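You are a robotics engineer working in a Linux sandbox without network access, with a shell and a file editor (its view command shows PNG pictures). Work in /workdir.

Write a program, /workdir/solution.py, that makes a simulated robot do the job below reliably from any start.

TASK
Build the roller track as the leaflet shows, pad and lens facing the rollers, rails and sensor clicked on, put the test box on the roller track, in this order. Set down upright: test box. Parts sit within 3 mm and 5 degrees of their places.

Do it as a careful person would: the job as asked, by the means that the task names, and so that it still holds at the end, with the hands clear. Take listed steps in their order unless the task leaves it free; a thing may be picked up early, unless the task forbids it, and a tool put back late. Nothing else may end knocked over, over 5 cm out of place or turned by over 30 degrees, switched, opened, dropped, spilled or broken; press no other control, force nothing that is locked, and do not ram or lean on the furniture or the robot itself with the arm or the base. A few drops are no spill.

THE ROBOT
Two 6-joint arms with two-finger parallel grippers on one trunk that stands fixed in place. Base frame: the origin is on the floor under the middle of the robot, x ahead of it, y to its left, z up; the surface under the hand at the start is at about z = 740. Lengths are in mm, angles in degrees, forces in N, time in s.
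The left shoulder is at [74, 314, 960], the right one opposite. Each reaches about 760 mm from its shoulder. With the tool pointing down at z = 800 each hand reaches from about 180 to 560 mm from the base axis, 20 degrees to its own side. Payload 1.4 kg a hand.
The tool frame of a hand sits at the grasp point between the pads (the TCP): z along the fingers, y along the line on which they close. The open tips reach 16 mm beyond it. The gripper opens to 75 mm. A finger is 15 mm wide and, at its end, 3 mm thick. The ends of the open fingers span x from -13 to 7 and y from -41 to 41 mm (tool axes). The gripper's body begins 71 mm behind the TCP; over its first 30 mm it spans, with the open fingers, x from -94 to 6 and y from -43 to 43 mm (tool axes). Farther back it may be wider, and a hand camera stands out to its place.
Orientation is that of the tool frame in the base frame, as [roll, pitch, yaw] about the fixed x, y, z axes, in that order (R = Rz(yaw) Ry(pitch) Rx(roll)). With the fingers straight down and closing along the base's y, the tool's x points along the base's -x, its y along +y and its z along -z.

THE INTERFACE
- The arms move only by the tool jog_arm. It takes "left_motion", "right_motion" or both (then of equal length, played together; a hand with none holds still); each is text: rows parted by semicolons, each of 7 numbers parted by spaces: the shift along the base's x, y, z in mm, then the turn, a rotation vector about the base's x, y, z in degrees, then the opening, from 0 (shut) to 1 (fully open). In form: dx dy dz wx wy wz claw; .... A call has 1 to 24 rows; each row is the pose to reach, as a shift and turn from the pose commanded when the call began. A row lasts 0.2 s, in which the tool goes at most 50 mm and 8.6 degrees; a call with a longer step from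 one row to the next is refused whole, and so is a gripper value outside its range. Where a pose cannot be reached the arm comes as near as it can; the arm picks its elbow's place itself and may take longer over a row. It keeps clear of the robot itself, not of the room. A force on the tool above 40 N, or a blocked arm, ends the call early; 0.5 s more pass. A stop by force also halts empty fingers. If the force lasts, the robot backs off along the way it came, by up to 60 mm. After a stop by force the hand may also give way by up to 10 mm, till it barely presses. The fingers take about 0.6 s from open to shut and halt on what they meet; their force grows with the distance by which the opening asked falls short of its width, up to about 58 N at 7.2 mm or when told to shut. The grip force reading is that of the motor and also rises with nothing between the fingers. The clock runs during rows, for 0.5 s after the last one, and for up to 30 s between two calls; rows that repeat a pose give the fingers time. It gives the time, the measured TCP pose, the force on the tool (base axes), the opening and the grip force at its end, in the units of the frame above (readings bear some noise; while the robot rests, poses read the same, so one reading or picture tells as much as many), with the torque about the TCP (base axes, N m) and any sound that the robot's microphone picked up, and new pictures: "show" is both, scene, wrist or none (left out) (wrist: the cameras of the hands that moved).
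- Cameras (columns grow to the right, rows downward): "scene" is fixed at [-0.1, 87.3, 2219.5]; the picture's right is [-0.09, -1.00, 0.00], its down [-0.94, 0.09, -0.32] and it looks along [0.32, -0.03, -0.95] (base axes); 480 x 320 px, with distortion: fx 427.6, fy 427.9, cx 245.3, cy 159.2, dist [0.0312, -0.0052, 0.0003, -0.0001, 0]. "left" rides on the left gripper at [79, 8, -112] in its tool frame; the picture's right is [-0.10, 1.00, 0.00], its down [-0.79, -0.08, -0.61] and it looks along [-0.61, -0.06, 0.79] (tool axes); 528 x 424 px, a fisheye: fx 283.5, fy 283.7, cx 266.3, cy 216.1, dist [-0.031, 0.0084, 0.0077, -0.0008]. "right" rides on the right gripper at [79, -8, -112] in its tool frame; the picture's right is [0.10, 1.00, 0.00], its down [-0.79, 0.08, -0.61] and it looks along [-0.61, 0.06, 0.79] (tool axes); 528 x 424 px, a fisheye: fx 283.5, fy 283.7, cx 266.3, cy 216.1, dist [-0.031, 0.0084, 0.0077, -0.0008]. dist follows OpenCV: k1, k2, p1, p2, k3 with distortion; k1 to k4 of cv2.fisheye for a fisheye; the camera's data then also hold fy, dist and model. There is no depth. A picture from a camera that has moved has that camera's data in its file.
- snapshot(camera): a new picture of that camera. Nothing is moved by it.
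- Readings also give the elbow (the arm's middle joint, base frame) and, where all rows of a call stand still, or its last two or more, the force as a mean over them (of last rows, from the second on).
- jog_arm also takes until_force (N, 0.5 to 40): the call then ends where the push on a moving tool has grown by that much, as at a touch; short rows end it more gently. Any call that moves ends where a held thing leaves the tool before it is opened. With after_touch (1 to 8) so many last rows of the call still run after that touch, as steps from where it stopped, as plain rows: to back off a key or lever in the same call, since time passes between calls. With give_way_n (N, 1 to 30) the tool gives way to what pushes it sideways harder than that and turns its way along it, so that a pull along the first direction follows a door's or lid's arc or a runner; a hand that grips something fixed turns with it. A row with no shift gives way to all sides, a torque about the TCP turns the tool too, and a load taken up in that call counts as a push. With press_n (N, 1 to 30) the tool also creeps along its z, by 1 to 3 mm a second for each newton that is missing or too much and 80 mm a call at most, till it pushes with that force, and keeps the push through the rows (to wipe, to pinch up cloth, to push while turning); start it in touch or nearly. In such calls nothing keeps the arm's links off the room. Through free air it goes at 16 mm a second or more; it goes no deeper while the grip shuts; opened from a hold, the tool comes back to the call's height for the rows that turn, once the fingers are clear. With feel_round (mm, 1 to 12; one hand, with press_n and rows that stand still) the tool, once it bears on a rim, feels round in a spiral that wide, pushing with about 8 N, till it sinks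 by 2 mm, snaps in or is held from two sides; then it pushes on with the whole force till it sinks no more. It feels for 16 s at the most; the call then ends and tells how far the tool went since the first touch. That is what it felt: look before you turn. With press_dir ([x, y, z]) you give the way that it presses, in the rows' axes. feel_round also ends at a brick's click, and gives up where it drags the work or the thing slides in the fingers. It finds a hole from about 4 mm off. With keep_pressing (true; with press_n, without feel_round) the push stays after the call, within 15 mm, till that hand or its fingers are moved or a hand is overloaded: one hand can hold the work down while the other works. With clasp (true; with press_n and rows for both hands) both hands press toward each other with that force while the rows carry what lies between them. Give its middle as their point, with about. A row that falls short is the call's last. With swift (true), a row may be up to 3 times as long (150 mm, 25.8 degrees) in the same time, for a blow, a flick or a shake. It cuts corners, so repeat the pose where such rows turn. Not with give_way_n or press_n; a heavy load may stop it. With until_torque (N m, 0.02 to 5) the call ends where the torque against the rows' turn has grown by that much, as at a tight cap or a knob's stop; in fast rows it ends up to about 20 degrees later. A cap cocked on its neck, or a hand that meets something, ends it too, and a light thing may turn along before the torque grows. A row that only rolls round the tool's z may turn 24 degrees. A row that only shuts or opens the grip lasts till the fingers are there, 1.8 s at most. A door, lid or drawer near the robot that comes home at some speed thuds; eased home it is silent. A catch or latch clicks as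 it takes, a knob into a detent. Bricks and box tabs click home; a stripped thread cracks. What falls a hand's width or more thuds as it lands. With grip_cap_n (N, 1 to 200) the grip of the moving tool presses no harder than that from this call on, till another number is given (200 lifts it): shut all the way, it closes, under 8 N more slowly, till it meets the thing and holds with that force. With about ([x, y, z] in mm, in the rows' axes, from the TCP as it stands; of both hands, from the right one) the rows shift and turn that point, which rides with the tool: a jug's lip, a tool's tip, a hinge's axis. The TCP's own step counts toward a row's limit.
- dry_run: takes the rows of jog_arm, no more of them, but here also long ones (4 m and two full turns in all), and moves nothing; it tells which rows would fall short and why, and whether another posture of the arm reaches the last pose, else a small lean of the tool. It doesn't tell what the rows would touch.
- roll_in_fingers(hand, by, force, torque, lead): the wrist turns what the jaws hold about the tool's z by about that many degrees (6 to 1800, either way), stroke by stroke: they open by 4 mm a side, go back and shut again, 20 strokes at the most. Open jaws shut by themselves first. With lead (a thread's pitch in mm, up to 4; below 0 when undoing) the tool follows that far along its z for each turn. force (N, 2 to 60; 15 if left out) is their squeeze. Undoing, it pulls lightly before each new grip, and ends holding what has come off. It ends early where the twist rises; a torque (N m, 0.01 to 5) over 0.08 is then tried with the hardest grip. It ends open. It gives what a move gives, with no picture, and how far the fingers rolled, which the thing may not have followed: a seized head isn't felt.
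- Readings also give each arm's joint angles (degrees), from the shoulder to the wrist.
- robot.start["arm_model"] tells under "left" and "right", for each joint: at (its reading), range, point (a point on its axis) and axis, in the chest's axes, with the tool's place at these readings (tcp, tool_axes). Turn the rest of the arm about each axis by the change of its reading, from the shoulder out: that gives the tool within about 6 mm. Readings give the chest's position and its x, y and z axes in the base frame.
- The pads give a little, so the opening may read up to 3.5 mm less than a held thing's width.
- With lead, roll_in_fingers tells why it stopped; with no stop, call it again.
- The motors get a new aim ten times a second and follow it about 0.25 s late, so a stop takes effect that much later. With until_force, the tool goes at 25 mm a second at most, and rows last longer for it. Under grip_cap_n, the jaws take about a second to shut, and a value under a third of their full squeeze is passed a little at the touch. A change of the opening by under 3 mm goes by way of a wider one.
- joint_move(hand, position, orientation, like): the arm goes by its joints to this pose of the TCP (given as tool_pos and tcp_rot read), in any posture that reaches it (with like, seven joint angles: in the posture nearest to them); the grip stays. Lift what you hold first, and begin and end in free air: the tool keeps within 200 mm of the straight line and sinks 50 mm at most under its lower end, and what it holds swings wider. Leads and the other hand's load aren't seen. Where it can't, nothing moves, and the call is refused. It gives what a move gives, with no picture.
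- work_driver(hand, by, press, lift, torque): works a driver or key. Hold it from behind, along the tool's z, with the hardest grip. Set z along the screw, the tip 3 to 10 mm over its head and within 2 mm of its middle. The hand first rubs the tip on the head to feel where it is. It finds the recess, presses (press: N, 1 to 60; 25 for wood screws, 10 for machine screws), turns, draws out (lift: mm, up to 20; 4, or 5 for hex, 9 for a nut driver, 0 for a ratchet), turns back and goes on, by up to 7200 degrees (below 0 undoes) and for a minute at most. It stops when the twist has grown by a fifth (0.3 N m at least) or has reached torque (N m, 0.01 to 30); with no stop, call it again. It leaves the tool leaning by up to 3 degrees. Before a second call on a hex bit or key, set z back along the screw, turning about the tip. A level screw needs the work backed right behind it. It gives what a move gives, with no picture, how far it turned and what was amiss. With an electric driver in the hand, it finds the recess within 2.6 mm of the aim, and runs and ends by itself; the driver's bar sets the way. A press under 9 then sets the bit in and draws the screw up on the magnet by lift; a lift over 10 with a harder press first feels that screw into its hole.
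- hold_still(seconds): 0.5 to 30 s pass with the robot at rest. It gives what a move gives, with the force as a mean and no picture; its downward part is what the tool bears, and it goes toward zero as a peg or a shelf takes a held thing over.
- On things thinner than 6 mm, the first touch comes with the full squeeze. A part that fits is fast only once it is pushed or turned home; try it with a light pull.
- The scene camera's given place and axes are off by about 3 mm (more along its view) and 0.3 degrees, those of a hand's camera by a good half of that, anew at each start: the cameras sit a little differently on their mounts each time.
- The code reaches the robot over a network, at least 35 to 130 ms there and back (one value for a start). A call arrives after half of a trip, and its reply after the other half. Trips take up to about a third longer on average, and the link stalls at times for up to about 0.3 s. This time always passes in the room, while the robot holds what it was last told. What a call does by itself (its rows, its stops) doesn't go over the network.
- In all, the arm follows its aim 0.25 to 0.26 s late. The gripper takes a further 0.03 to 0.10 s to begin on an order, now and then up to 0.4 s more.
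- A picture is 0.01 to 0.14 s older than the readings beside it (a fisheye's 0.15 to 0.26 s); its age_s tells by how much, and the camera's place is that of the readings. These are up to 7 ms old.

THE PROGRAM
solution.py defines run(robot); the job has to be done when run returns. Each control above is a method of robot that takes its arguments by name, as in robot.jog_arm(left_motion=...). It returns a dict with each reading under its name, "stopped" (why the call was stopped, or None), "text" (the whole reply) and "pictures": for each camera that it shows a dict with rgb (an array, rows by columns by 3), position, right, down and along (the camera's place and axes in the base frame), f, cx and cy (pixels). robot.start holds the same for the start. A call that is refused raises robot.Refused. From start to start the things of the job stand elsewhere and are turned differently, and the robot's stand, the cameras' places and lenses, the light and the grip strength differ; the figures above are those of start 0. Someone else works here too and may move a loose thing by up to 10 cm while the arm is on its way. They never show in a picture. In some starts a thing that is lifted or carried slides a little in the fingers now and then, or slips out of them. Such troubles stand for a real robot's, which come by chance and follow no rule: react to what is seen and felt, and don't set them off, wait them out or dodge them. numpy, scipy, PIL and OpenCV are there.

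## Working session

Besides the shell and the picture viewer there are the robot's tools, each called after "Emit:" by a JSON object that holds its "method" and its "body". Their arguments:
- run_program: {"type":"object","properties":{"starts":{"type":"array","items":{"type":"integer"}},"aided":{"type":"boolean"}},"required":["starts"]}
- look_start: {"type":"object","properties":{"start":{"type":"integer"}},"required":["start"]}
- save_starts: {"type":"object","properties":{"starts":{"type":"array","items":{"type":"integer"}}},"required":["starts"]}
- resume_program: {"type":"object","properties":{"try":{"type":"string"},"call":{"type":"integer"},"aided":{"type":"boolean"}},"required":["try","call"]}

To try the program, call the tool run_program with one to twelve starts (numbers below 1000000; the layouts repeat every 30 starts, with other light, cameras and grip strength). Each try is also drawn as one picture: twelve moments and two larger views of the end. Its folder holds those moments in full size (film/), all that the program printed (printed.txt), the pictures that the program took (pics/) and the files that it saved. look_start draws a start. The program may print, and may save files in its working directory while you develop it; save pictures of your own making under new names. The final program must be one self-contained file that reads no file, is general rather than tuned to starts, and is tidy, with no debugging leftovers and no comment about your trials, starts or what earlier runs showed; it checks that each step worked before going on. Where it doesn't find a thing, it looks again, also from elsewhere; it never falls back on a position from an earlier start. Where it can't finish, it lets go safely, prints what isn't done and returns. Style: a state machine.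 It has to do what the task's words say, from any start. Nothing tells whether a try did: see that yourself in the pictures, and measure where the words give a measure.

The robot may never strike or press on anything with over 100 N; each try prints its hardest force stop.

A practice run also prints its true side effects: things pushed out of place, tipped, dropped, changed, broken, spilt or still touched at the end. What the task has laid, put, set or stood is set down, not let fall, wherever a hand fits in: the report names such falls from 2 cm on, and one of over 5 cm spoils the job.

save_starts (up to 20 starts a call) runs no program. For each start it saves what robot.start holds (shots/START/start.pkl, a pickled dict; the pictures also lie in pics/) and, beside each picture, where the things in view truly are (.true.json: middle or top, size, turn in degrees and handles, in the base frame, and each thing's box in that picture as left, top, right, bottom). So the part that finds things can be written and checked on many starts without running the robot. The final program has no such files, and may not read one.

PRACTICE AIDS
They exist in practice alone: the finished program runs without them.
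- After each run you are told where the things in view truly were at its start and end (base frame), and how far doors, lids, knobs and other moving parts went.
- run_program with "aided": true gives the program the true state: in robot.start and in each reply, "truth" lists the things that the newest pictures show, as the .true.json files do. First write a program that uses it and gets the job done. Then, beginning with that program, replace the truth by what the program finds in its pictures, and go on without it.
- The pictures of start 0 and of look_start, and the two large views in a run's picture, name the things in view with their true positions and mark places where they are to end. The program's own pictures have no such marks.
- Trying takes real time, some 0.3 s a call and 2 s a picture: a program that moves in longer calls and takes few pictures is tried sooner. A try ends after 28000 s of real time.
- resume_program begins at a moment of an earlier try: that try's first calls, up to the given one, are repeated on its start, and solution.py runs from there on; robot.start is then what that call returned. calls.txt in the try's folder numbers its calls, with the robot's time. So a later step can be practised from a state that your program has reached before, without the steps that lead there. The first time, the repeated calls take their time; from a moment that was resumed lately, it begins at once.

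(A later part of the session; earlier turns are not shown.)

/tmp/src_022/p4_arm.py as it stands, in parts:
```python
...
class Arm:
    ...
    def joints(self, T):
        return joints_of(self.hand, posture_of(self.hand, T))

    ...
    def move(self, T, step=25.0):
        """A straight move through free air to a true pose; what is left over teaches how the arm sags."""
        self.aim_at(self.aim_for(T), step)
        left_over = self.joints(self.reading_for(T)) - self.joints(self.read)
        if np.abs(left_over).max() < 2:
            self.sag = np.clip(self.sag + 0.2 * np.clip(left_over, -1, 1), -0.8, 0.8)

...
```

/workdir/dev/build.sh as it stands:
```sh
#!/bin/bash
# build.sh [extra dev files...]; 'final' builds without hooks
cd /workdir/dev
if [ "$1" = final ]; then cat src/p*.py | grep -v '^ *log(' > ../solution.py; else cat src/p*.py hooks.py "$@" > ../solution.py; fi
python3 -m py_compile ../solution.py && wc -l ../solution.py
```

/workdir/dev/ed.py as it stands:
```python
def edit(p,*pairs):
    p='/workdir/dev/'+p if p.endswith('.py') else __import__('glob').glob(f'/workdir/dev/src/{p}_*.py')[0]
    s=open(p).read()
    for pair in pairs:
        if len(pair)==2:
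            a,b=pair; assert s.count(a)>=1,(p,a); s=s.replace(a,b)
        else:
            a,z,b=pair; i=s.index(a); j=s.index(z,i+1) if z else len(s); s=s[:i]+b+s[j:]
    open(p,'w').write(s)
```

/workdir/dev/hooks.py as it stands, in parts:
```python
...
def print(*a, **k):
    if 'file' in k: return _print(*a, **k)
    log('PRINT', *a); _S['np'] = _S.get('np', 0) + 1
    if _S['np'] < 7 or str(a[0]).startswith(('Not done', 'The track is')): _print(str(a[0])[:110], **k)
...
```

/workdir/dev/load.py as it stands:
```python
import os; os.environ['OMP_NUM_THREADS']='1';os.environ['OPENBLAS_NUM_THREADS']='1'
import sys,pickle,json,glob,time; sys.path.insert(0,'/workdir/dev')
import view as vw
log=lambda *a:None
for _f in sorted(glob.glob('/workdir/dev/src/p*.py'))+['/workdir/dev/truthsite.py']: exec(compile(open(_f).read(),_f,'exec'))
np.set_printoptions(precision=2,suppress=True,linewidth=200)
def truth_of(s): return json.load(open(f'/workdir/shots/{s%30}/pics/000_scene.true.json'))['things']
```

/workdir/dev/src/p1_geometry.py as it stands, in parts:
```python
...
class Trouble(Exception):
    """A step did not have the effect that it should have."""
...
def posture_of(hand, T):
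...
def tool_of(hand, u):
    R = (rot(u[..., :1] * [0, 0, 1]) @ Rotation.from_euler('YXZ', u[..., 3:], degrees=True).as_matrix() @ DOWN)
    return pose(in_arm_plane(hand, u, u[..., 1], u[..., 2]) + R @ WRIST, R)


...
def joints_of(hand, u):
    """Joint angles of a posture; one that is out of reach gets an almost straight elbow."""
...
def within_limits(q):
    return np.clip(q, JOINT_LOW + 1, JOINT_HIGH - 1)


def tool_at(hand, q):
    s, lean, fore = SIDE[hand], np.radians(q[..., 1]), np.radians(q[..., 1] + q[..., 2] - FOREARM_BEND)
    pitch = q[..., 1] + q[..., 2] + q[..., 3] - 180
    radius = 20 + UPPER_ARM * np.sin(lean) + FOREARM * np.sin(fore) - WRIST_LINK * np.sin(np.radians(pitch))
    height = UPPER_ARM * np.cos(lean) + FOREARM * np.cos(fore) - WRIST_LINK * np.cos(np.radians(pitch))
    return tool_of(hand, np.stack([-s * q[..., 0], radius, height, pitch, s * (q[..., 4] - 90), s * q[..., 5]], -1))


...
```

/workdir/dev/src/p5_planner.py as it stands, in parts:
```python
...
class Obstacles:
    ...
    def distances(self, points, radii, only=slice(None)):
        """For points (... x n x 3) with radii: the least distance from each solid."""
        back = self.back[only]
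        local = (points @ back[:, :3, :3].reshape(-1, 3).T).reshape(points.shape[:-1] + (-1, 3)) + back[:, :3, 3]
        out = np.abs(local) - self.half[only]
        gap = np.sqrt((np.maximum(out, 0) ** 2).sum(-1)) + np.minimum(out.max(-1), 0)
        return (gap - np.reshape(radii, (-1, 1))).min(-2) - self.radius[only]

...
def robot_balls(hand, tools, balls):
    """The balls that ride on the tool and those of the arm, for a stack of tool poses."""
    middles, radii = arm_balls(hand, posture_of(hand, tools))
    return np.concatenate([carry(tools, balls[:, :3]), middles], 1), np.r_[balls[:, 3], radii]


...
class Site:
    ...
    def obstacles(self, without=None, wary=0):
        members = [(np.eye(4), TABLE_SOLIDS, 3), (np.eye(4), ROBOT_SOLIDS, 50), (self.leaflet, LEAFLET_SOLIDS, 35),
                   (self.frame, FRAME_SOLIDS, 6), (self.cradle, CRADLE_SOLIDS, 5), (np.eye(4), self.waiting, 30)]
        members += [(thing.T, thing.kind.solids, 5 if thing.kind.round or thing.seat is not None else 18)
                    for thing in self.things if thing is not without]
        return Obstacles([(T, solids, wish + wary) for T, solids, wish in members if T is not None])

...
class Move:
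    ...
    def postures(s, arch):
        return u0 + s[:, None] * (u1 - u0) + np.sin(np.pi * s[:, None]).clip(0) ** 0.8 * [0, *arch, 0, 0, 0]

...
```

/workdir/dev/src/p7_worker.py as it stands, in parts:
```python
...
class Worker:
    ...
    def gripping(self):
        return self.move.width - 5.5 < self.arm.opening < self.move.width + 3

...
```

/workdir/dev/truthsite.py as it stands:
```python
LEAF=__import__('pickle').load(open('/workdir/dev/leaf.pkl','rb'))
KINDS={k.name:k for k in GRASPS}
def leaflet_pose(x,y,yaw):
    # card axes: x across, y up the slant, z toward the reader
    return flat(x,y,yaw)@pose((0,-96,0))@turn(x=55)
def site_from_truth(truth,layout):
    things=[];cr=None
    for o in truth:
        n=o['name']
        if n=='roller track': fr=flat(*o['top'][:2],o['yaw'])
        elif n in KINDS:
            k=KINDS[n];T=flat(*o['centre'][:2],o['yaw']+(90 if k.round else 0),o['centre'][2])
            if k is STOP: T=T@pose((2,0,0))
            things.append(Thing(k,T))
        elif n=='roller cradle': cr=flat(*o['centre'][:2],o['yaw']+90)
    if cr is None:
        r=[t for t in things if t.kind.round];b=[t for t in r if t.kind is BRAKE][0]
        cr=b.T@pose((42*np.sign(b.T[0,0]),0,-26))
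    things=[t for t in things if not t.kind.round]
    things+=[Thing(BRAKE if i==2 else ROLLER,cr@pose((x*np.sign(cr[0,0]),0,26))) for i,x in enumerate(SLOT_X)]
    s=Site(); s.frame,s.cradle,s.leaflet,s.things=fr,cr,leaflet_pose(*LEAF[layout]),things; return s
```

View /tmp/a.png

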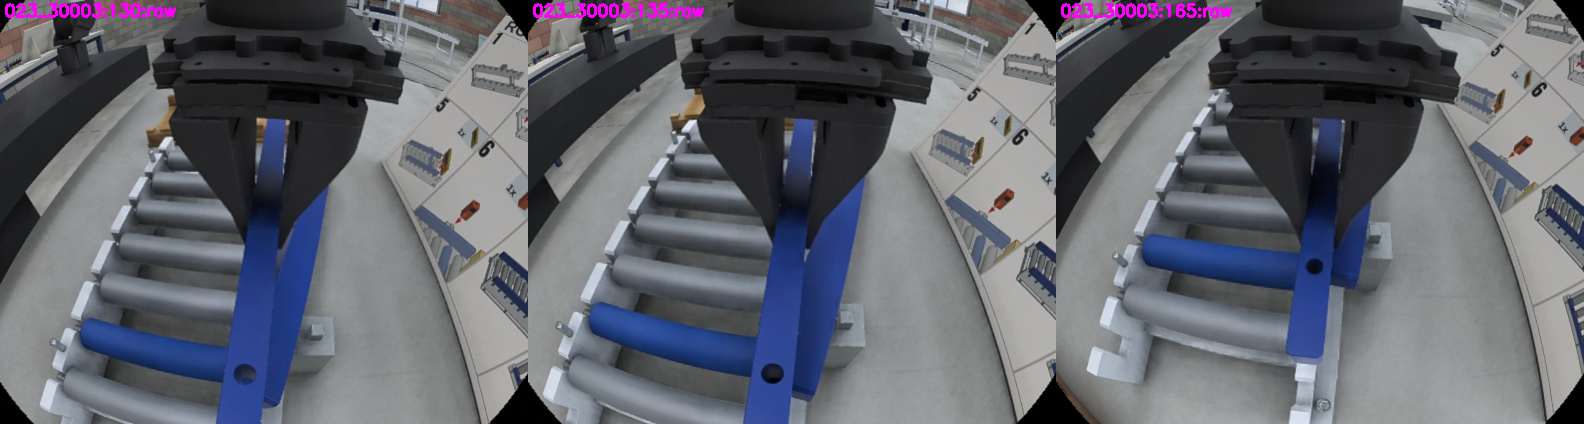

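```bash
cd /workdir/dev; cat src/p3* src/p6*
```

```text
# ---------------------------------------------------------------------------------------------
# Edge fitting. M is always the pose of a shape in the camera's axes.
# ---------------------------------------------------------------------------------------------

def sample(image, uv):
    uv = np.asarray(uv, np.float32)
    return cv2.remap(image, uv[..., 0], uv[..., 1], cv2.INTER_LINEAR, borderMode=cv2.BORDER_REPLICATE)


class View:
    """A picture, its camera, a mask of the pixels that the robot does not cover, and how the table's grey shows."""

    def __init__(self, picture, grey=None):
        self.rgb = np.ascontiguousarray(picture['rgb'])
        self.smooth = cv2.GaussianBlur(self.rgb.astype(np.float32), (0, 0), 0.6)
        self.focal = np.array([picture['f'], picture.get('fy', picture['f'])])
        self.centre = np.array([picture['cx'], picture['cy']])
        self.bend, self.fisheye = np.asarray(picture['dist'], float), picture.get('model') == 'fisheye'
        U, _, Vt = np.linalg.svd(np.array([picture['right'], picture['down'], picture['along']], float).T)
        self.T = pose(picture['position'], U @ Vt)
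        self.colours, self.free = {}, np.ones(self.rgb.shape[:2], np.uint8)
        if self.fisheye:
            rows, columns = np.indices(self.free.shape)
            self.free[np.hypot(columns - self.centre[0], rows - self.centre[1]) > 1.02 * self.focal[0]] = 0
        self.grey = self.table_grey() if grey is None else grey

    def table_grey(self):
        uv = self.pixels(grid(range(200, 700, 10), span(500, 10), [TABLE]))
        table = sample(self.smooth, uv[self.sees(uv)][None])[0]
        return np.median(table[table.sum(1) >= np.percentile(table.sum(1), 35)], 0)

    def project(self, P):
        k = self.bend
        if self.fisheye:
            radius = np.maximum(np.hypot(P[..., 0], P[..., 1]), 1e-9)
            angle = np.minimum(np.arctan2(radius, P[..., 2]), 1.5)
            s = angle * angle
            scale = angle * (1 + s * (k[0] + s * (k[1] + s * (k[2] + s * k[3])))) / radius
            return P[..., :2] * scale[..., None] * self.focal + self.centre
        q = P[..., :2] / np.maximum(P[..., 2:], 1.0)
        s = np.minimum((q * q).sum(-1, keepdims=True), 2.0)
        skew = 2 * q * (q @ k[[3, 2]])[..., None] + s * k[[3, 2]]
        return (q * (1 + s * (k[0] + s * (k[1] + s * k[4]))) + skew) * self.focal + self.centre

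    def pixels(self, points):
        """Where points of the base frame show."""
        return self.project(carry(inv(self.T), points))

    def sees(self, uv):
        height, width = self.free.shape
        u, v = np.rint(uv[..., 0]).astype(int), np.rint(uv[..., 1]).astype(int)
        inside = (u > 2) & (v > 2) & (u < width - 3) & (v < height - 3)
        return inside & (self.free[np.clip(v, 0, height - 1), np.clip(u, 0, width - 1)] > 0)

    def cover(self, P, margin):
        """Takes the convex outline of points in camera axes out of the free pixels."""
        hull = cv2.convexHull(np.rint(np.clip(self.project(P), -2000, 2000)).astype(np.int32))
        cv2.fillConvexPoly(self.free, hull, 0)
        cv2.polylines(self.free, [hull], True, 0, 2 * margin + 1)

    def without(self, blocks):
        """A copy of the view with blocks (pose, low corner, high corner) covered."""
        view = copy.copy(self)
        view.free = self.free.copy()
        for T, low, high in blocks:
            corners = grid(*(np.linspace(a, b, 4) for a, b in zip(low, high)))
            view.cover(carry(inv(self.T) @ T, corners), 1)
        return view

    def cover_gripper(self, mount, opening):
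        to_camera = inv(mount)
        for side in (1, -1):
            sections = []
            for z, thick, back in FINGER:
                inner = opening / 2 + 0.04 * (16 - z)
                sections.append([(FINGER_FRONT, side * inner, z), (FINGER_FRONT, side * (inner + thick), z),
                                 (back, side * inner, z), (back, side * (inner + 3), z)])
            sections.append([(x, y, -66) for x, y, _ in sections[-1]])
            for pair in zip(sections, sections[1:]):
                self.cover(carry(to_camera, np.vstack(pair)), 2)
        for y in span(42, 14):
            self.cover(carry(to_camera, grid([-94, 6], [y - 7, y + 7], [-62, -90, -140])), 4)


def visible_edges(view, shape, M, others=()):
    """The shape's edge points that show, their pixels and the edges' normals there."""
    eye = inv(M)[:3, 3]
    points, tangents = shape.outline(eye)
    P = carry(M, points)
    uv = view.project(P)
    step = view.project(P + 0.2 * tangents @ M[:3, :3].T) - uv
    keep = np.flatnonzero(view.sees(uv) & (norm(step) * norm(P) > 0.06 * view.focal[0]))
    keep = keep[~shape.hides(eye, points[keep])]
    for other, M_other in others:
        back = inv(M_other)
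        keep = keep[~other.hides(back[:3, 3], carry(back, P[keep]), 1.0)]
    return points[keep], uv[keep], step[keep][:, ::-1] * [-1, 1] / norm(step[keep])[:, None]


def edges_near(view, uv, normal, reach):
    """Offsets and strengths of the picture's four strongest edges along each normal."""
    offsets = np.arange(-reach - 2, reach + 3.0)
    line = uv[:, None] + offsets[:, None] * normal[:, None]
    aside = 1.2 * normal[:, None, ::-1] * [1, -1]
    profile = sum(sample(view.smooth, line + k * aside) for k in (-1, 0, 1)) / 3
    slope = np.sqrt(((profile[:, 2:] - profile[:, :-2]) ** 2).mean(2)) / 2
    a, b, c = slope[:, :-2], slope[:, 1:-1], slope[:, 2:]
    peaks = np.where((b >= a) & (b > c) & view.sees(line[:, 2:-2]), b, 0)
    places = offsets[2:-2] + 0.5 * (a - c) / np.minimum(a - 2 * b + c, -1e-6)
    best = np.argsort(-peaks, axis=1)[:, :4]
    return np.take_along_axis(places, best, 1), np.take_along_axis(peaks, best, 1)


def soft_match(offsets, strengths, sigma):
    weights = np.clip((strengths - 1.5) / 5, 0, 1) * np.exp(-0.5 * np.minimum((offsets / sigma) ** 2, 60))
    total = weights.sum(1)
    return (weights * offsets).sum(1) / np.maximum(total, 1e-9), total / (total + 0.15)


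def edge_maps(view, blur):
    """Edge strength in eight directions."""
    gx, gy = cv2.Sobel(view.smooth, -1, 1, 0, scale=1 / 8), cv2.Sobel(view.smooth, -1, 0, 1, scale=1 / 8)
    xx, yy, xy = (gx * gx).mean(2), (gy * gy).mean(2), (gx * gy).mean(2)
    strength, angle = np.clip((np.sqrt(xx + yy) - 1.5) / 6, 0, 1) * view.free, np.arctan2(2 * xy, xx - yy)
    return np.stack([cv2.GaussianBlur((strength * np.cos(angle - k * np.pi / 4)).astype(np.float32), (0, 0), blur)
                     for k in range(8)])


def direction_index(normal):
    return np.rint(np.arctan2(normal[..., 1], normal[..., 0]) * 8 / np.pi).astype(int) % 8


def search(view, shape, M, about, moves, others=(), count=3):
    """The best few poses among M moved by each twist in moves, taken in the axes of the pose about."""
    points, uv, normal = visible_edges(view, shape, M, others)
    if len(points) < 8:
        return []
    every = slice(None, None, len(points) // 300 + 1)
    points, uv, direction = points[every], uv[every], direction_index(normal[every])
    maps = edge_maps(view, 1.5)
    flow = (view.project(carry(about @ twist(0.1 * np.eye(6)) @ inv(about) @ M, points)) - uv) * 10
    u, v = (np.clip(uv[:, i] + 0.5 + moves @ flow[:, :, i], 0, maps.shape[2 - i] - 1).astype(np.int32) for i in (0, 1))
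    score = maps[direction, v, u].mean(1)
    found = []
    for _ in range(count):
        best = score.argmax()
        found.append(about @ twist(moves[best]) @ inv(about) @ M)
        score[np.hypot(u[:, ::8] - u[best, ::8], v[:, ::8] - v[best, ::8]).mean(1) < 4] = -1
    return found


class Fit:
    """A shape's fitted pose M, the share of its edge points that found an edge, and their number."""

    def __init__(self, M, share=0.0, count=0):
        self.M, self.share, self.count = M, share, count

    def good(self, share=0.5, count=25):
        return self.share >= share and self.share * self.count >= count


def refine(view, shape, M, expected, about, spread, others=(), sigmas=(3, 2, 1.4, 1, 0.7, 0.7)):
    """Pulls M onto the picture's edges. It may leave expected by spread, in the axes of about."""
    stiffness = np.diag(4 / np.asarray(spread, float) ** 2)
    fit = Fit(M)
    for sigma in sigmas:
        points, uv, normal = visible_edges(view, shape, M, others)
        if len(points) < 8:
            return Fit(M)
        offsets, strengths = edges_near(view, uv, normal, int(2.5 * sigma + 1.5))
        nudged = view.project(carry(about @ twist(0.01 * np.eye(6)) @ inv(about) @ M, points))
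        J = ((nudged - uv) * normal).sum(-1).T / 0.01
        away, step = untwist(inv(about) @ M @ inv(expected) @ about), np.zeros(6)
        for _ in range(4):
            residual, weight = soft_match(offsets - (J @ step)[:, None], strengths, sigma)
            A = J.T * weight / (sigma + 0.5) ** 2
            step += np.linalg.solve(A @ J + stiffness, A @ residual - stiffness @ (away + step))
        M = about @ twist(step) @ inv(about) @ M
        fit = Fit(M, weight.mean(), len(weight))
    return fit


def best_fit(view, shape, starts, expected, about, spread, others=(), trust=0.0):
    """The best of the fits from several starts. To beat the first, another has to be better by trust."""
    fits = [refine(view, shape, M, expected, about, spread, others) for M in starts]
    most = max(fit.count for fit in fits)
    return max(fits, key=lambda fit: (fit.share + trust * (fit is fits[0])) * min(fit.count, 0.8 * most))


# ---------------------------------------------------------------------------------------------
# Finding things anywhere on the table. A pattern is a list of layers (heights, weighted points):
# the points are laid over a map of the picture, as it would fall on planes at those heights.
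# ---------------------------------------------------------------------------------------------

HUES = {'blue': (116, 40, 0.25), 'yellow': (-80, 14, 0.42), 'orange': (-33, 19, 0.4), 'brown': (-52, 19, 0.14),
        'green': (-140, 40, 0.2)}     # hue, its spread and the least saturation, all against the table's grey


def ramp(value, middle, width):
    return np.clip(0.5 + (value - middle) / width, 0, 1)


def colours(view):
    """For each colour that matters, how surely each pixel has it."""
    if view.colours:
        return view.colours
    level = np.log((view.smooth + 4) / (view.grey + 4))
    red, blue = level[..., 0] - level[..., 1], level[..., 2] - level[..., 1]
    hue, saturation = np.degrees(np.arctan2(blue, red)), np.hypot(red, blue)
    maps = {name: ramp(-np.abs(hue - middle), -spread, 8) * ramp(saturation, least, least / 2)
            for name, (middle, spread, least) in HUES.items()}
    maps['dark'] = ramp(-level.max(2), 0.95, 0.3)
    maps['grey'] = ramp(-saturation, -0.25, 0.1)
    weakest, square = view.smooth.min(2), np.ones((21, 21))
    maps['ink'] = ramp(1 - weakest / np.maximum(cv2.morphologyEx(weakest, cv2.MORPH_CLOSE, square), 1), 0.22, 0.25)
    maps['bright'] = ramp(weakest / np.maximum(cv2.morphologyEx(weakest, cv2.MORPH_OPEN, square[:7, :7]), 1), 1.15, 0.3)
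    view.colours.update(maps)
    return maps


def weighted(points, total):
    return np.c_[points, np.full(len(points), total / len(points))]


def patch(x0, x1, y0, y1, step=1.5):
    return grid(np.arange(x0 + step / 2, x1, step), np.arange(y0 + step / 2, y1, step))


def block_pattern(half, height, rim=9):
    """A block shows its colour all over its footprint, at every height, and not around it."""
    x, y, z = half
    around = patch(-x - rim, x + rim, -y - rim, y + rim)
    around = around[(np.abs(around) > (x + 1, y + 1)).any(1)]
    return [((height - z + 2, height + z - 1), np.vstack([weighted(patch(-x, x, -y, y), 1), weighted(around, -0.6)]))]


def bars(x0, x1, ys, total, width=10):
    return weighted(np.vstack([patch(x0, x1, y - width / 2, y + width / 2) for y in ys]), total)


def leaflet_pattern():
    """The title and the eight drawings are inked, the rows between them are blank."""
    drawings = [a + offset for a in (-155, -52, 52, 155) for offset in span(28, 4)]
    gaps, row = [a + offset for a in (-103, 0, 103) for offset in span(4, 2)], span(200, 4)
    rows = [(272, row[row < 8], 0.2), (272, row[row > 30], -0.2), (290, row, -0.1), (218, row, -0.15),
            (180, drawings, 0.4), (138, row, -0.2), (102, row[row > -45], -0.15), (50, drawings, 0.4), (75, gaps, -0.1)]
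    slant = np.radians(LEAFLET_SLANT)
    return [([b * np.sin(slant)], weighted(grid(a, [b * np.cos(slant)]), total)) for b, a, total in rows]


LEAFLET_SLANT = 55.0
FRAME_PATTERN = [([PLATE_TOP], np.vstack([bars(-156, 187, (-67, 67), 1), bars(-156, 187, (-48, 48), -0.5),
                                          bars(-186, -162, (-67, 67), -0.15), bars(193, 217, (-67, 67), -0.15)])),
                 ([17], weighted(np.vstack([patch(x - 7, x + 7, -50, 50) for x in (-143, 135)]), 0.3))]
CRADLE_PATTERN = [([8, 28], np.vstack([bars(-145, 145, (-69, 69), 1, 14), bars(-145, 145, (-95, 95), -0.6),
                                       bars(-170, -150, (-69, 69), -0.2), bars(150, 170, (-69, 69), -0.2)]))]


def pattern_scores(view, image, pattern, yaws, area, cell):
    """The pattern's score at every yaw and every cell of an area (middle, reach), and the cells."""
    border = int(max(norm(points[:, :2]).max() for _, points in pattern) / cell) + 1
    xs, ys = (middle + span(reach + border * cell, cell) for middle, reach in zip(*area))
    cells = grid(xs, ys, [TABLE]).reshape(len(xs), len(ys), 3)
    size = fft.next_fast_len(len(xs), True), fft.next_fast_len(len(ys), True)
    spectra = np.zeros((len(yaws), size[0], size[1] // 2 + 1), np.complex64)
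    for heights, points in pattern:
        planes = [view.pixels(cells + (0, 0, height)) for height in heights]
        layer = fft.rfft2(np.mean([sample(image, uv) * view.sees(uv) for uv in planes], 0, np.float32), size)
        for spectrum, yaw in zip(spectra, yaws):
            index = np.rint(-points[:, :2] @ rot((0, 0, yaw))[:2, :2].T / cell).astype(int)
            kernel = np.bincount(np.ravel_multi_index(index.T, size, 'wrap'), points[:, 2], size[0] * size[1])
            spectrum += layer * fft.rfft2(kernel.reshape(size).astype(np.float32))
    inner = np.s_[border:len(xs) - border, border:len(ys) - border]
    return fft.irfft2(spectra, size)[(..., *inner)], cells[inner]


def match_pattern(view, image, pattern, yaws, area, count=1):
    """The best few places of a pattern as (score, pose on the table)."""
    scores, cells = pattern_scores(view, image, pattern, yaws, area, 5.0)
    found = []
    for _ in range(count):
        k, i, j = np.unravel_index(scores.argmax(), scores.shape)
        scores[:, norm(cells - cells[i, j]) < 15] = -1
        close = yaws[k] + (yaws[1] - yaws[0]) * span(1, 0.25)
        fine, places = pattern_scores(view, image, pattern, close, (cells[i, j, :2], (12, 12)), 2.0)
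        k, i, j = np.unravel_index(fine.argmax(), fine.shape)
        found.append((float(fine.max()), flat(*places[i, j, :2], close[k])))
    return sorted(found, key=lambda result: -result[0])


def levelled(T, like):
    """T with the height and the tilt of another pose."""
    return displaced(like, difference(like, T) * [1, 1, 0, 0, 0, 1])


def fit_on_table(view, shape, candidates):
    """Of some rough poses of a big shape, the one whose edges fit best, and that fit."""
    results = []
    for T in candidates:
        expected = inv(view.T) @ T
        fit = refine(view, shape, expected, expected, expected, (8, 8, 0.5, 0.1, 0.1, 3), sigmas=(2, 1.4, 1, 0.7, 0.7))
        results.append((levelled(view.T @ fit.M, T), fit))
    return max(results, key=lambda result: result[1].share)


def shown(view, M, points, others):
    """The pixels of points of a shape at pose M in camera axes, and which of them nothing else hides."""
    P = carry(M, points)
    free = view.sees(view.project(P))
    for other, M_other in others:
        free &= ~other.hides(inv(M_other)[:3, 3], carry(inv(M_other), P), 1.5)
    return view.project(P), free


def colour_share(view, kind, T, others=()):
    """How much of the picture's area that a part at pose T would fill has the part's colour."""
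    M = inv(view.T) @ T
    uv, free = shown(view, M, kind.skin, others)
    rays = inv(M)[:3, 3] - kind.skin
    areas = np.maximum((rays * kind.normals).sum(1), 0) / norm(rays) ** 3 * free
    share = sample(colours(view)[kind.colour], uv[None])[0] @ areas / max(areas.sum(), 1e-12)
    log('      colour', kind.colour, round(share, 2), free.sum())
    return share


def mark_rating(view, kind, T, others=()):
    """From -0.5 to 0.5 for each mark in sight: how well it agrees with a pose."""
    M, rating = inv(view.T) @ T, 0
    for colour, points in kind.marks:
        uv, free = shown(view, M, points, others)
        free &= ~Shape([centred(*kind.half)]).hides(inv(M)[:3, 3], points, -0.45)
        rating += (sample(colours(view)[colour], uv[None])[0] - 0.5) @ free / max(free.sum(), len(points) / 2)
    return rating


def block_of(thing, margin=0):
    return thing.T, -thing.kind.half - margin, thing.kind.half + margin


def known_blocks(site, but=None):
    """The blocks that fill all that is on the map and has a colour."""
    blocks = [(site.leaflet, (-212, 0, 0), (212, 297, 0)), (site.cradle, (-148, -81, 0), (148, 81, 38))]
    blocks += [block_of(thing, 3) for thing in site.things if thing is not but and thing.kind is not ROLLER]
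    return [block for block in blocks if block[0] is not None and block[0] is not but]


def find_frame(view):
    found = match_pattern(view, colours(view)['bright'], FRAME_PATTERN, range(0, 360, 4), ((480, 0), (250, 400)), 3)
    T, fit = fit_on_table(view, FRAME, [T @ flip for _, T in found for flip in (np.eye(4), flat(31, 0, 180, 0))])
    return T if fit.good(0.4, 200) else None


def find_leaflet(view):
    (score, T), = match_pattern(view, colours(view)['ink'], leaflet_pattern(), range(-135, -44, 6), ((650, 0), (300, 500)))
    return T @ turn(x=LEAFLET_SLANT) if score > 0.25 else None


def find_cradle(view, area):
    (score, T), = match_pattern(view, colours(view)['brown'], CRADLE_PATTERN, range(-90, 90, 4), area)
    return T if score > 0.3 else None


def count_rollers(site, view):
    """Maps the rollers in the cradle; an empty slot shows wood."""
    for T in site.slots(site.cradle):
        uv = view.pixels(carry(T, grid([-3, 0, 3], span(45, 5), [2])))
        blue, brown = (sample(colours(view)[colour], uv[None]).mean() for colour in ('blue', 'brown'))
        kind = BRAKE if blue > 0.5 else ROLLER if brown < 0.4 else None
        if kind in site.missing() and view.sees(uv).mean() > 0.8:
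            site.things.append(Thing(kind, T))


def find_block(view, kind, area, lie=None):
    """The best place for a part by its colour, and the score of that place. It stands on the table unless a lie is given."""
    lie = kind.lies[0] if lie is None else lie
    half, yaws = np.abs(np.rint(lie[:3, :3])) @ kind.half, range(0, 180, int(min(600 / kind.half.max(), 30)))
    pattern = block_pattern(half, lie[2, 3])
    (score, T), = match_pattern(view, colours(view)[kind.colour] - 0.35, pattern, yaws, area)
    return T @ lie, score


def take_stock(site, view):
    """Adds to the map what it lacks and the view shows."""
    if site.frame is None:
        site.frame = find_frame(view)
    if site.leaflet is None:
        site.leaflet = find_leaflet(view)
    if site.frame is None:
        return
    if site.cradle is None or any(kind.round for kind in site.missing()):
        T = find_cradle(view.without(known_blocks(site, site.cradle)), site.work_area())
        if T is not None and view.sees(view.pixels(np.array(site.slots(T))[:, :3, 3])).all():
            site.things = [thing for thing in site.things if not site.rests_in(site.cradle, thing)]
            site.cradle = T
            count_rollers(site, view)
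    for kind in site.missing():
        if not kind.round:
            rest, dropped = view.without(known_blocks(site)), kind in site.dropped
            T, score = max((find_block(rest, kind, site.work_area(), lie) for lie in kind.lies[:None if dropped else 1]),
                           key=lambda found: found[1])
            log('found', kind.name, round(score, 2), T[:2, 3], round(yaw_of(T)))
            if score > (0.28 if dropped else 0.36):
                site.things.append(Thing(kind, T))
                if dropped:
                    site.things[-1].doubt()


def unrest_meter(kind, centre, obstacles):
    """A function that tells, for a stack of poses near a point, by how much a part lacks support or cuts into things."""
    cell, reach = 5.0, 140 + kind.half.max()
    axes = [centre[0] + span(reach, cell), centre[1] + span(reach, cell), TABLE + np.arange(-10, 130, cell)]
    near = obstacles.distances(centre[None], 0) < 1.3 * reach
    field = np.array([obstacles.distances(grid([x], *axes[1:])[:, None], 0, near).min(-1) for x in axes[0]])
    field = field.reshape([len(axis) for axis in axes])
    hull = grid(*(np.linspace(-h, h, int(h / 6) + 2) for h in kind.half))
    hull = hull[(np.abs(hull) == kind.half).sum(1) > 1]
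    if kind is STOP:
        hull = np.vstack([hull, grid([-11], [-44, 0, 44], [-1, 25])])
    sides = rot(np.arange(0, 360, 30)[:, None] * (0, 0, 1))[:, :, 0]

    def unrest(T):
        points = carry(T, hull)
        gaps = ndimage.map_coordinates(field, ((points - [axis[0] for axis in axes]) / cell).T, order=1, mode='nearest').T
        on_side = (points - T[:, None, :3, 3]) @ sides.T > 0
        return np.maximum(np.where(on_side, gaps[..., None], 99).min(1).max(1), -gaps.min(1))

    return unrest


def cast_about(view, kind, centre, unrest):
    """Rough poses, with their scores, of a part that has come to rest anyhow near a point.

    Random poses are bred toward those that cover the patch of the part's colour and in which it can rest.
    """
    random, maps = np.random.default_rng(0), colours(view)
    chosen = random.permutation(len(kind.skin))[:200]
    skin, normals = np.clip(kind.skin * (1 + 1.5 / kind.half), -kind.half, kind.half)[chosen], kind.normals[chosen]
    image = np.maximum(maps[kind.colour], 0.4 * maps['dark']).astype(np.float32)
    image = cv2.GaussianBlur((image - 0.4) * view.free, (0, 0), 1.2)

    def cover(T):
        points = carry(T, skin)
        rays, uv = view.T[:3, 3] - points, view.pixels(points)
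        areas = np.maximum((rays @ T[:, :3, :3] * normals).sum(-1), 0) / norm(rays) ** 3
        return (sample(image, uv) * view.sees(uv) * areas).sum(-1)

    herd = []
    for lie, (low, high, slant) in product(kind.lies[::2], ((0, 0, 0), (PLATE_TOP, PLATE_TOP, 0), (10, 60, 1))):
        places = (*centre[:2], TABLE) + random.uniform((-130, -130, low), (130, 130, high), (3000, 3))
        tilts = slant * kind.stride[3:] * random.normal(size=(3000, 3))
        T = pose(places, rot(random.uniform(0, 360, (3000, 1)) * (0, 0, 1))) @ lie @ pose(R=rot(tilts))
        covers = cover(T)
        best = np.argsort(-covers)[:100]
        herd += list(T[best[np.argsort(0.01 * unrest(T[best]) * covers.max() - covers[best])[:4]]])
    herd = np.array(herd)
    usual = max(cover(herd).max(), 1e-9)
    for size in np.geomspace(1.0, 0.04, 30):
        steps = size * kind.stride * random.normal(size=(40, 6)) * (random.random((40, 6)) < 0.5)
        young = herd[:, None] @ twist(np.vstack([np.zeros(6), steps]))
        T = young.reshape(-1, 4, 4)
        scores = (cover(T) / usual - 0.008 / size ** 0.7 * np.maximum(unrest(T) - 2, 0)).reshape(len(herd), -1)
        herd = young[np.arange(len(herd)), scores.argmax(1)]
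    return sorted(zip(scores.max(1), herd), key=lambda found: -found[0])


def rested(kind, T):
    """A pose, put exactly on the table if the part nearly stands or lies on it."""
    lie = kind.nearest_lie(T)
    level = flat(*T[:2, 3], yaw_of(T @ inv(lie))) @ lie
    return level if abs(T[2, 3] - level[2, 3]) < 10 and np.abs(T[2, :3] - level[2, :3]) @ kind.half < 8 else T
```

```bash
cd /workdir/dev; cp -r src /tmp/src_023; python3 - <<'E'
from ed import edit
edit('p6',('def cast_about','def rested',''))
edit('p2',("        self.stride = np.r_[12, 12, 12, np.minimum(900 / np.sqrt(self.half @ self.half - self.half ** 2), 30)]\n",''))
edit('p5',('    def postures(s, arch):','    ratings = {}','''    def joints(s, arch):
        return joints_of(hand, u0 + s[:, None] * (u1 - u0) + np.sin(np.pi * s[:, None]).clip(0) ** 0.8 * [0, *arch, 0, 0, 0])

    def rating(arch):
        q = joints(np.linspace(0, 1, 25), arch)
        room = obstacles.distances(*robot_balls(hand, tool_at(hand, within_limits(q)), balls))
        wished = np.minimum(np.maximum(obstacles.wish + 10, 22), np.minimum(room[0], room[-1]) - 2)
        return min((room - wished).min(), room_in(q[1:-1]).min() - 1, 0)

'''),('return lambda s: tool_of(hand, postures(s, arch))','return lambda s: tool_at(hand, within_limits(joints(s, arch)))'))
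edit('p1',('def joint_room','def within_limits','''def room_in(q):
    """How far the joint that is nearest to its end is from it."""
    room = np.minimum(q - JOINT_LOW, JOINT_HIGH - q)
    room[..., 2] -= 15
    return room.min(-1)


def joint_room(hand, u):
    return room_in(joints_of(hand, u))


'''))
edit('p7',('    def gripping(self):',None,'''    def gripping(self, excess=3):
        return self.move.width - 5.5 < self.arm.opening < self.move.width + excess

    def check_grip(self, excess=3):
        if not self.gripping(excess):
            raise Trouble(f'the grip is {self.arm.opening:.1f} mm wide, not {self.move.width:.0f}')
'''))
edit('p8',('''        self.check_grip()
        self.held = self.gripped = inv''','''        self.check_grip(3 + 25 * abs(planned[2, 1]))    # a part that is gripped askew may tip into the fingers only as it is lifted
        self.held = self.gripped = inv'''))
E
cat > q.py <<'E'
from load import *
rng=np.random.default_rng(0)
for hand in SIDE:
    q=rng.uniform(JOINT_LOW+5,JOINT_HIGH-5,(2000,6)); q[:,1]=rng.uniform(-10,90,2000); q[:,0]=rng.uniform(-100,100,2000); q[:,2]=rng.uniform(25,140,2000)
    T=tool_at(hand,q); q2=joints_of(hand,posture_of(hand,T)); print(np.percentile(np.abs(q-q2).max(1),[50,80,90,99]))
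E
python3 q.py; ./build.sh
```

```text
[  0.   0.   0. 360.]
[  0.   0.   0. 360.]
2349 ../solution.py
```

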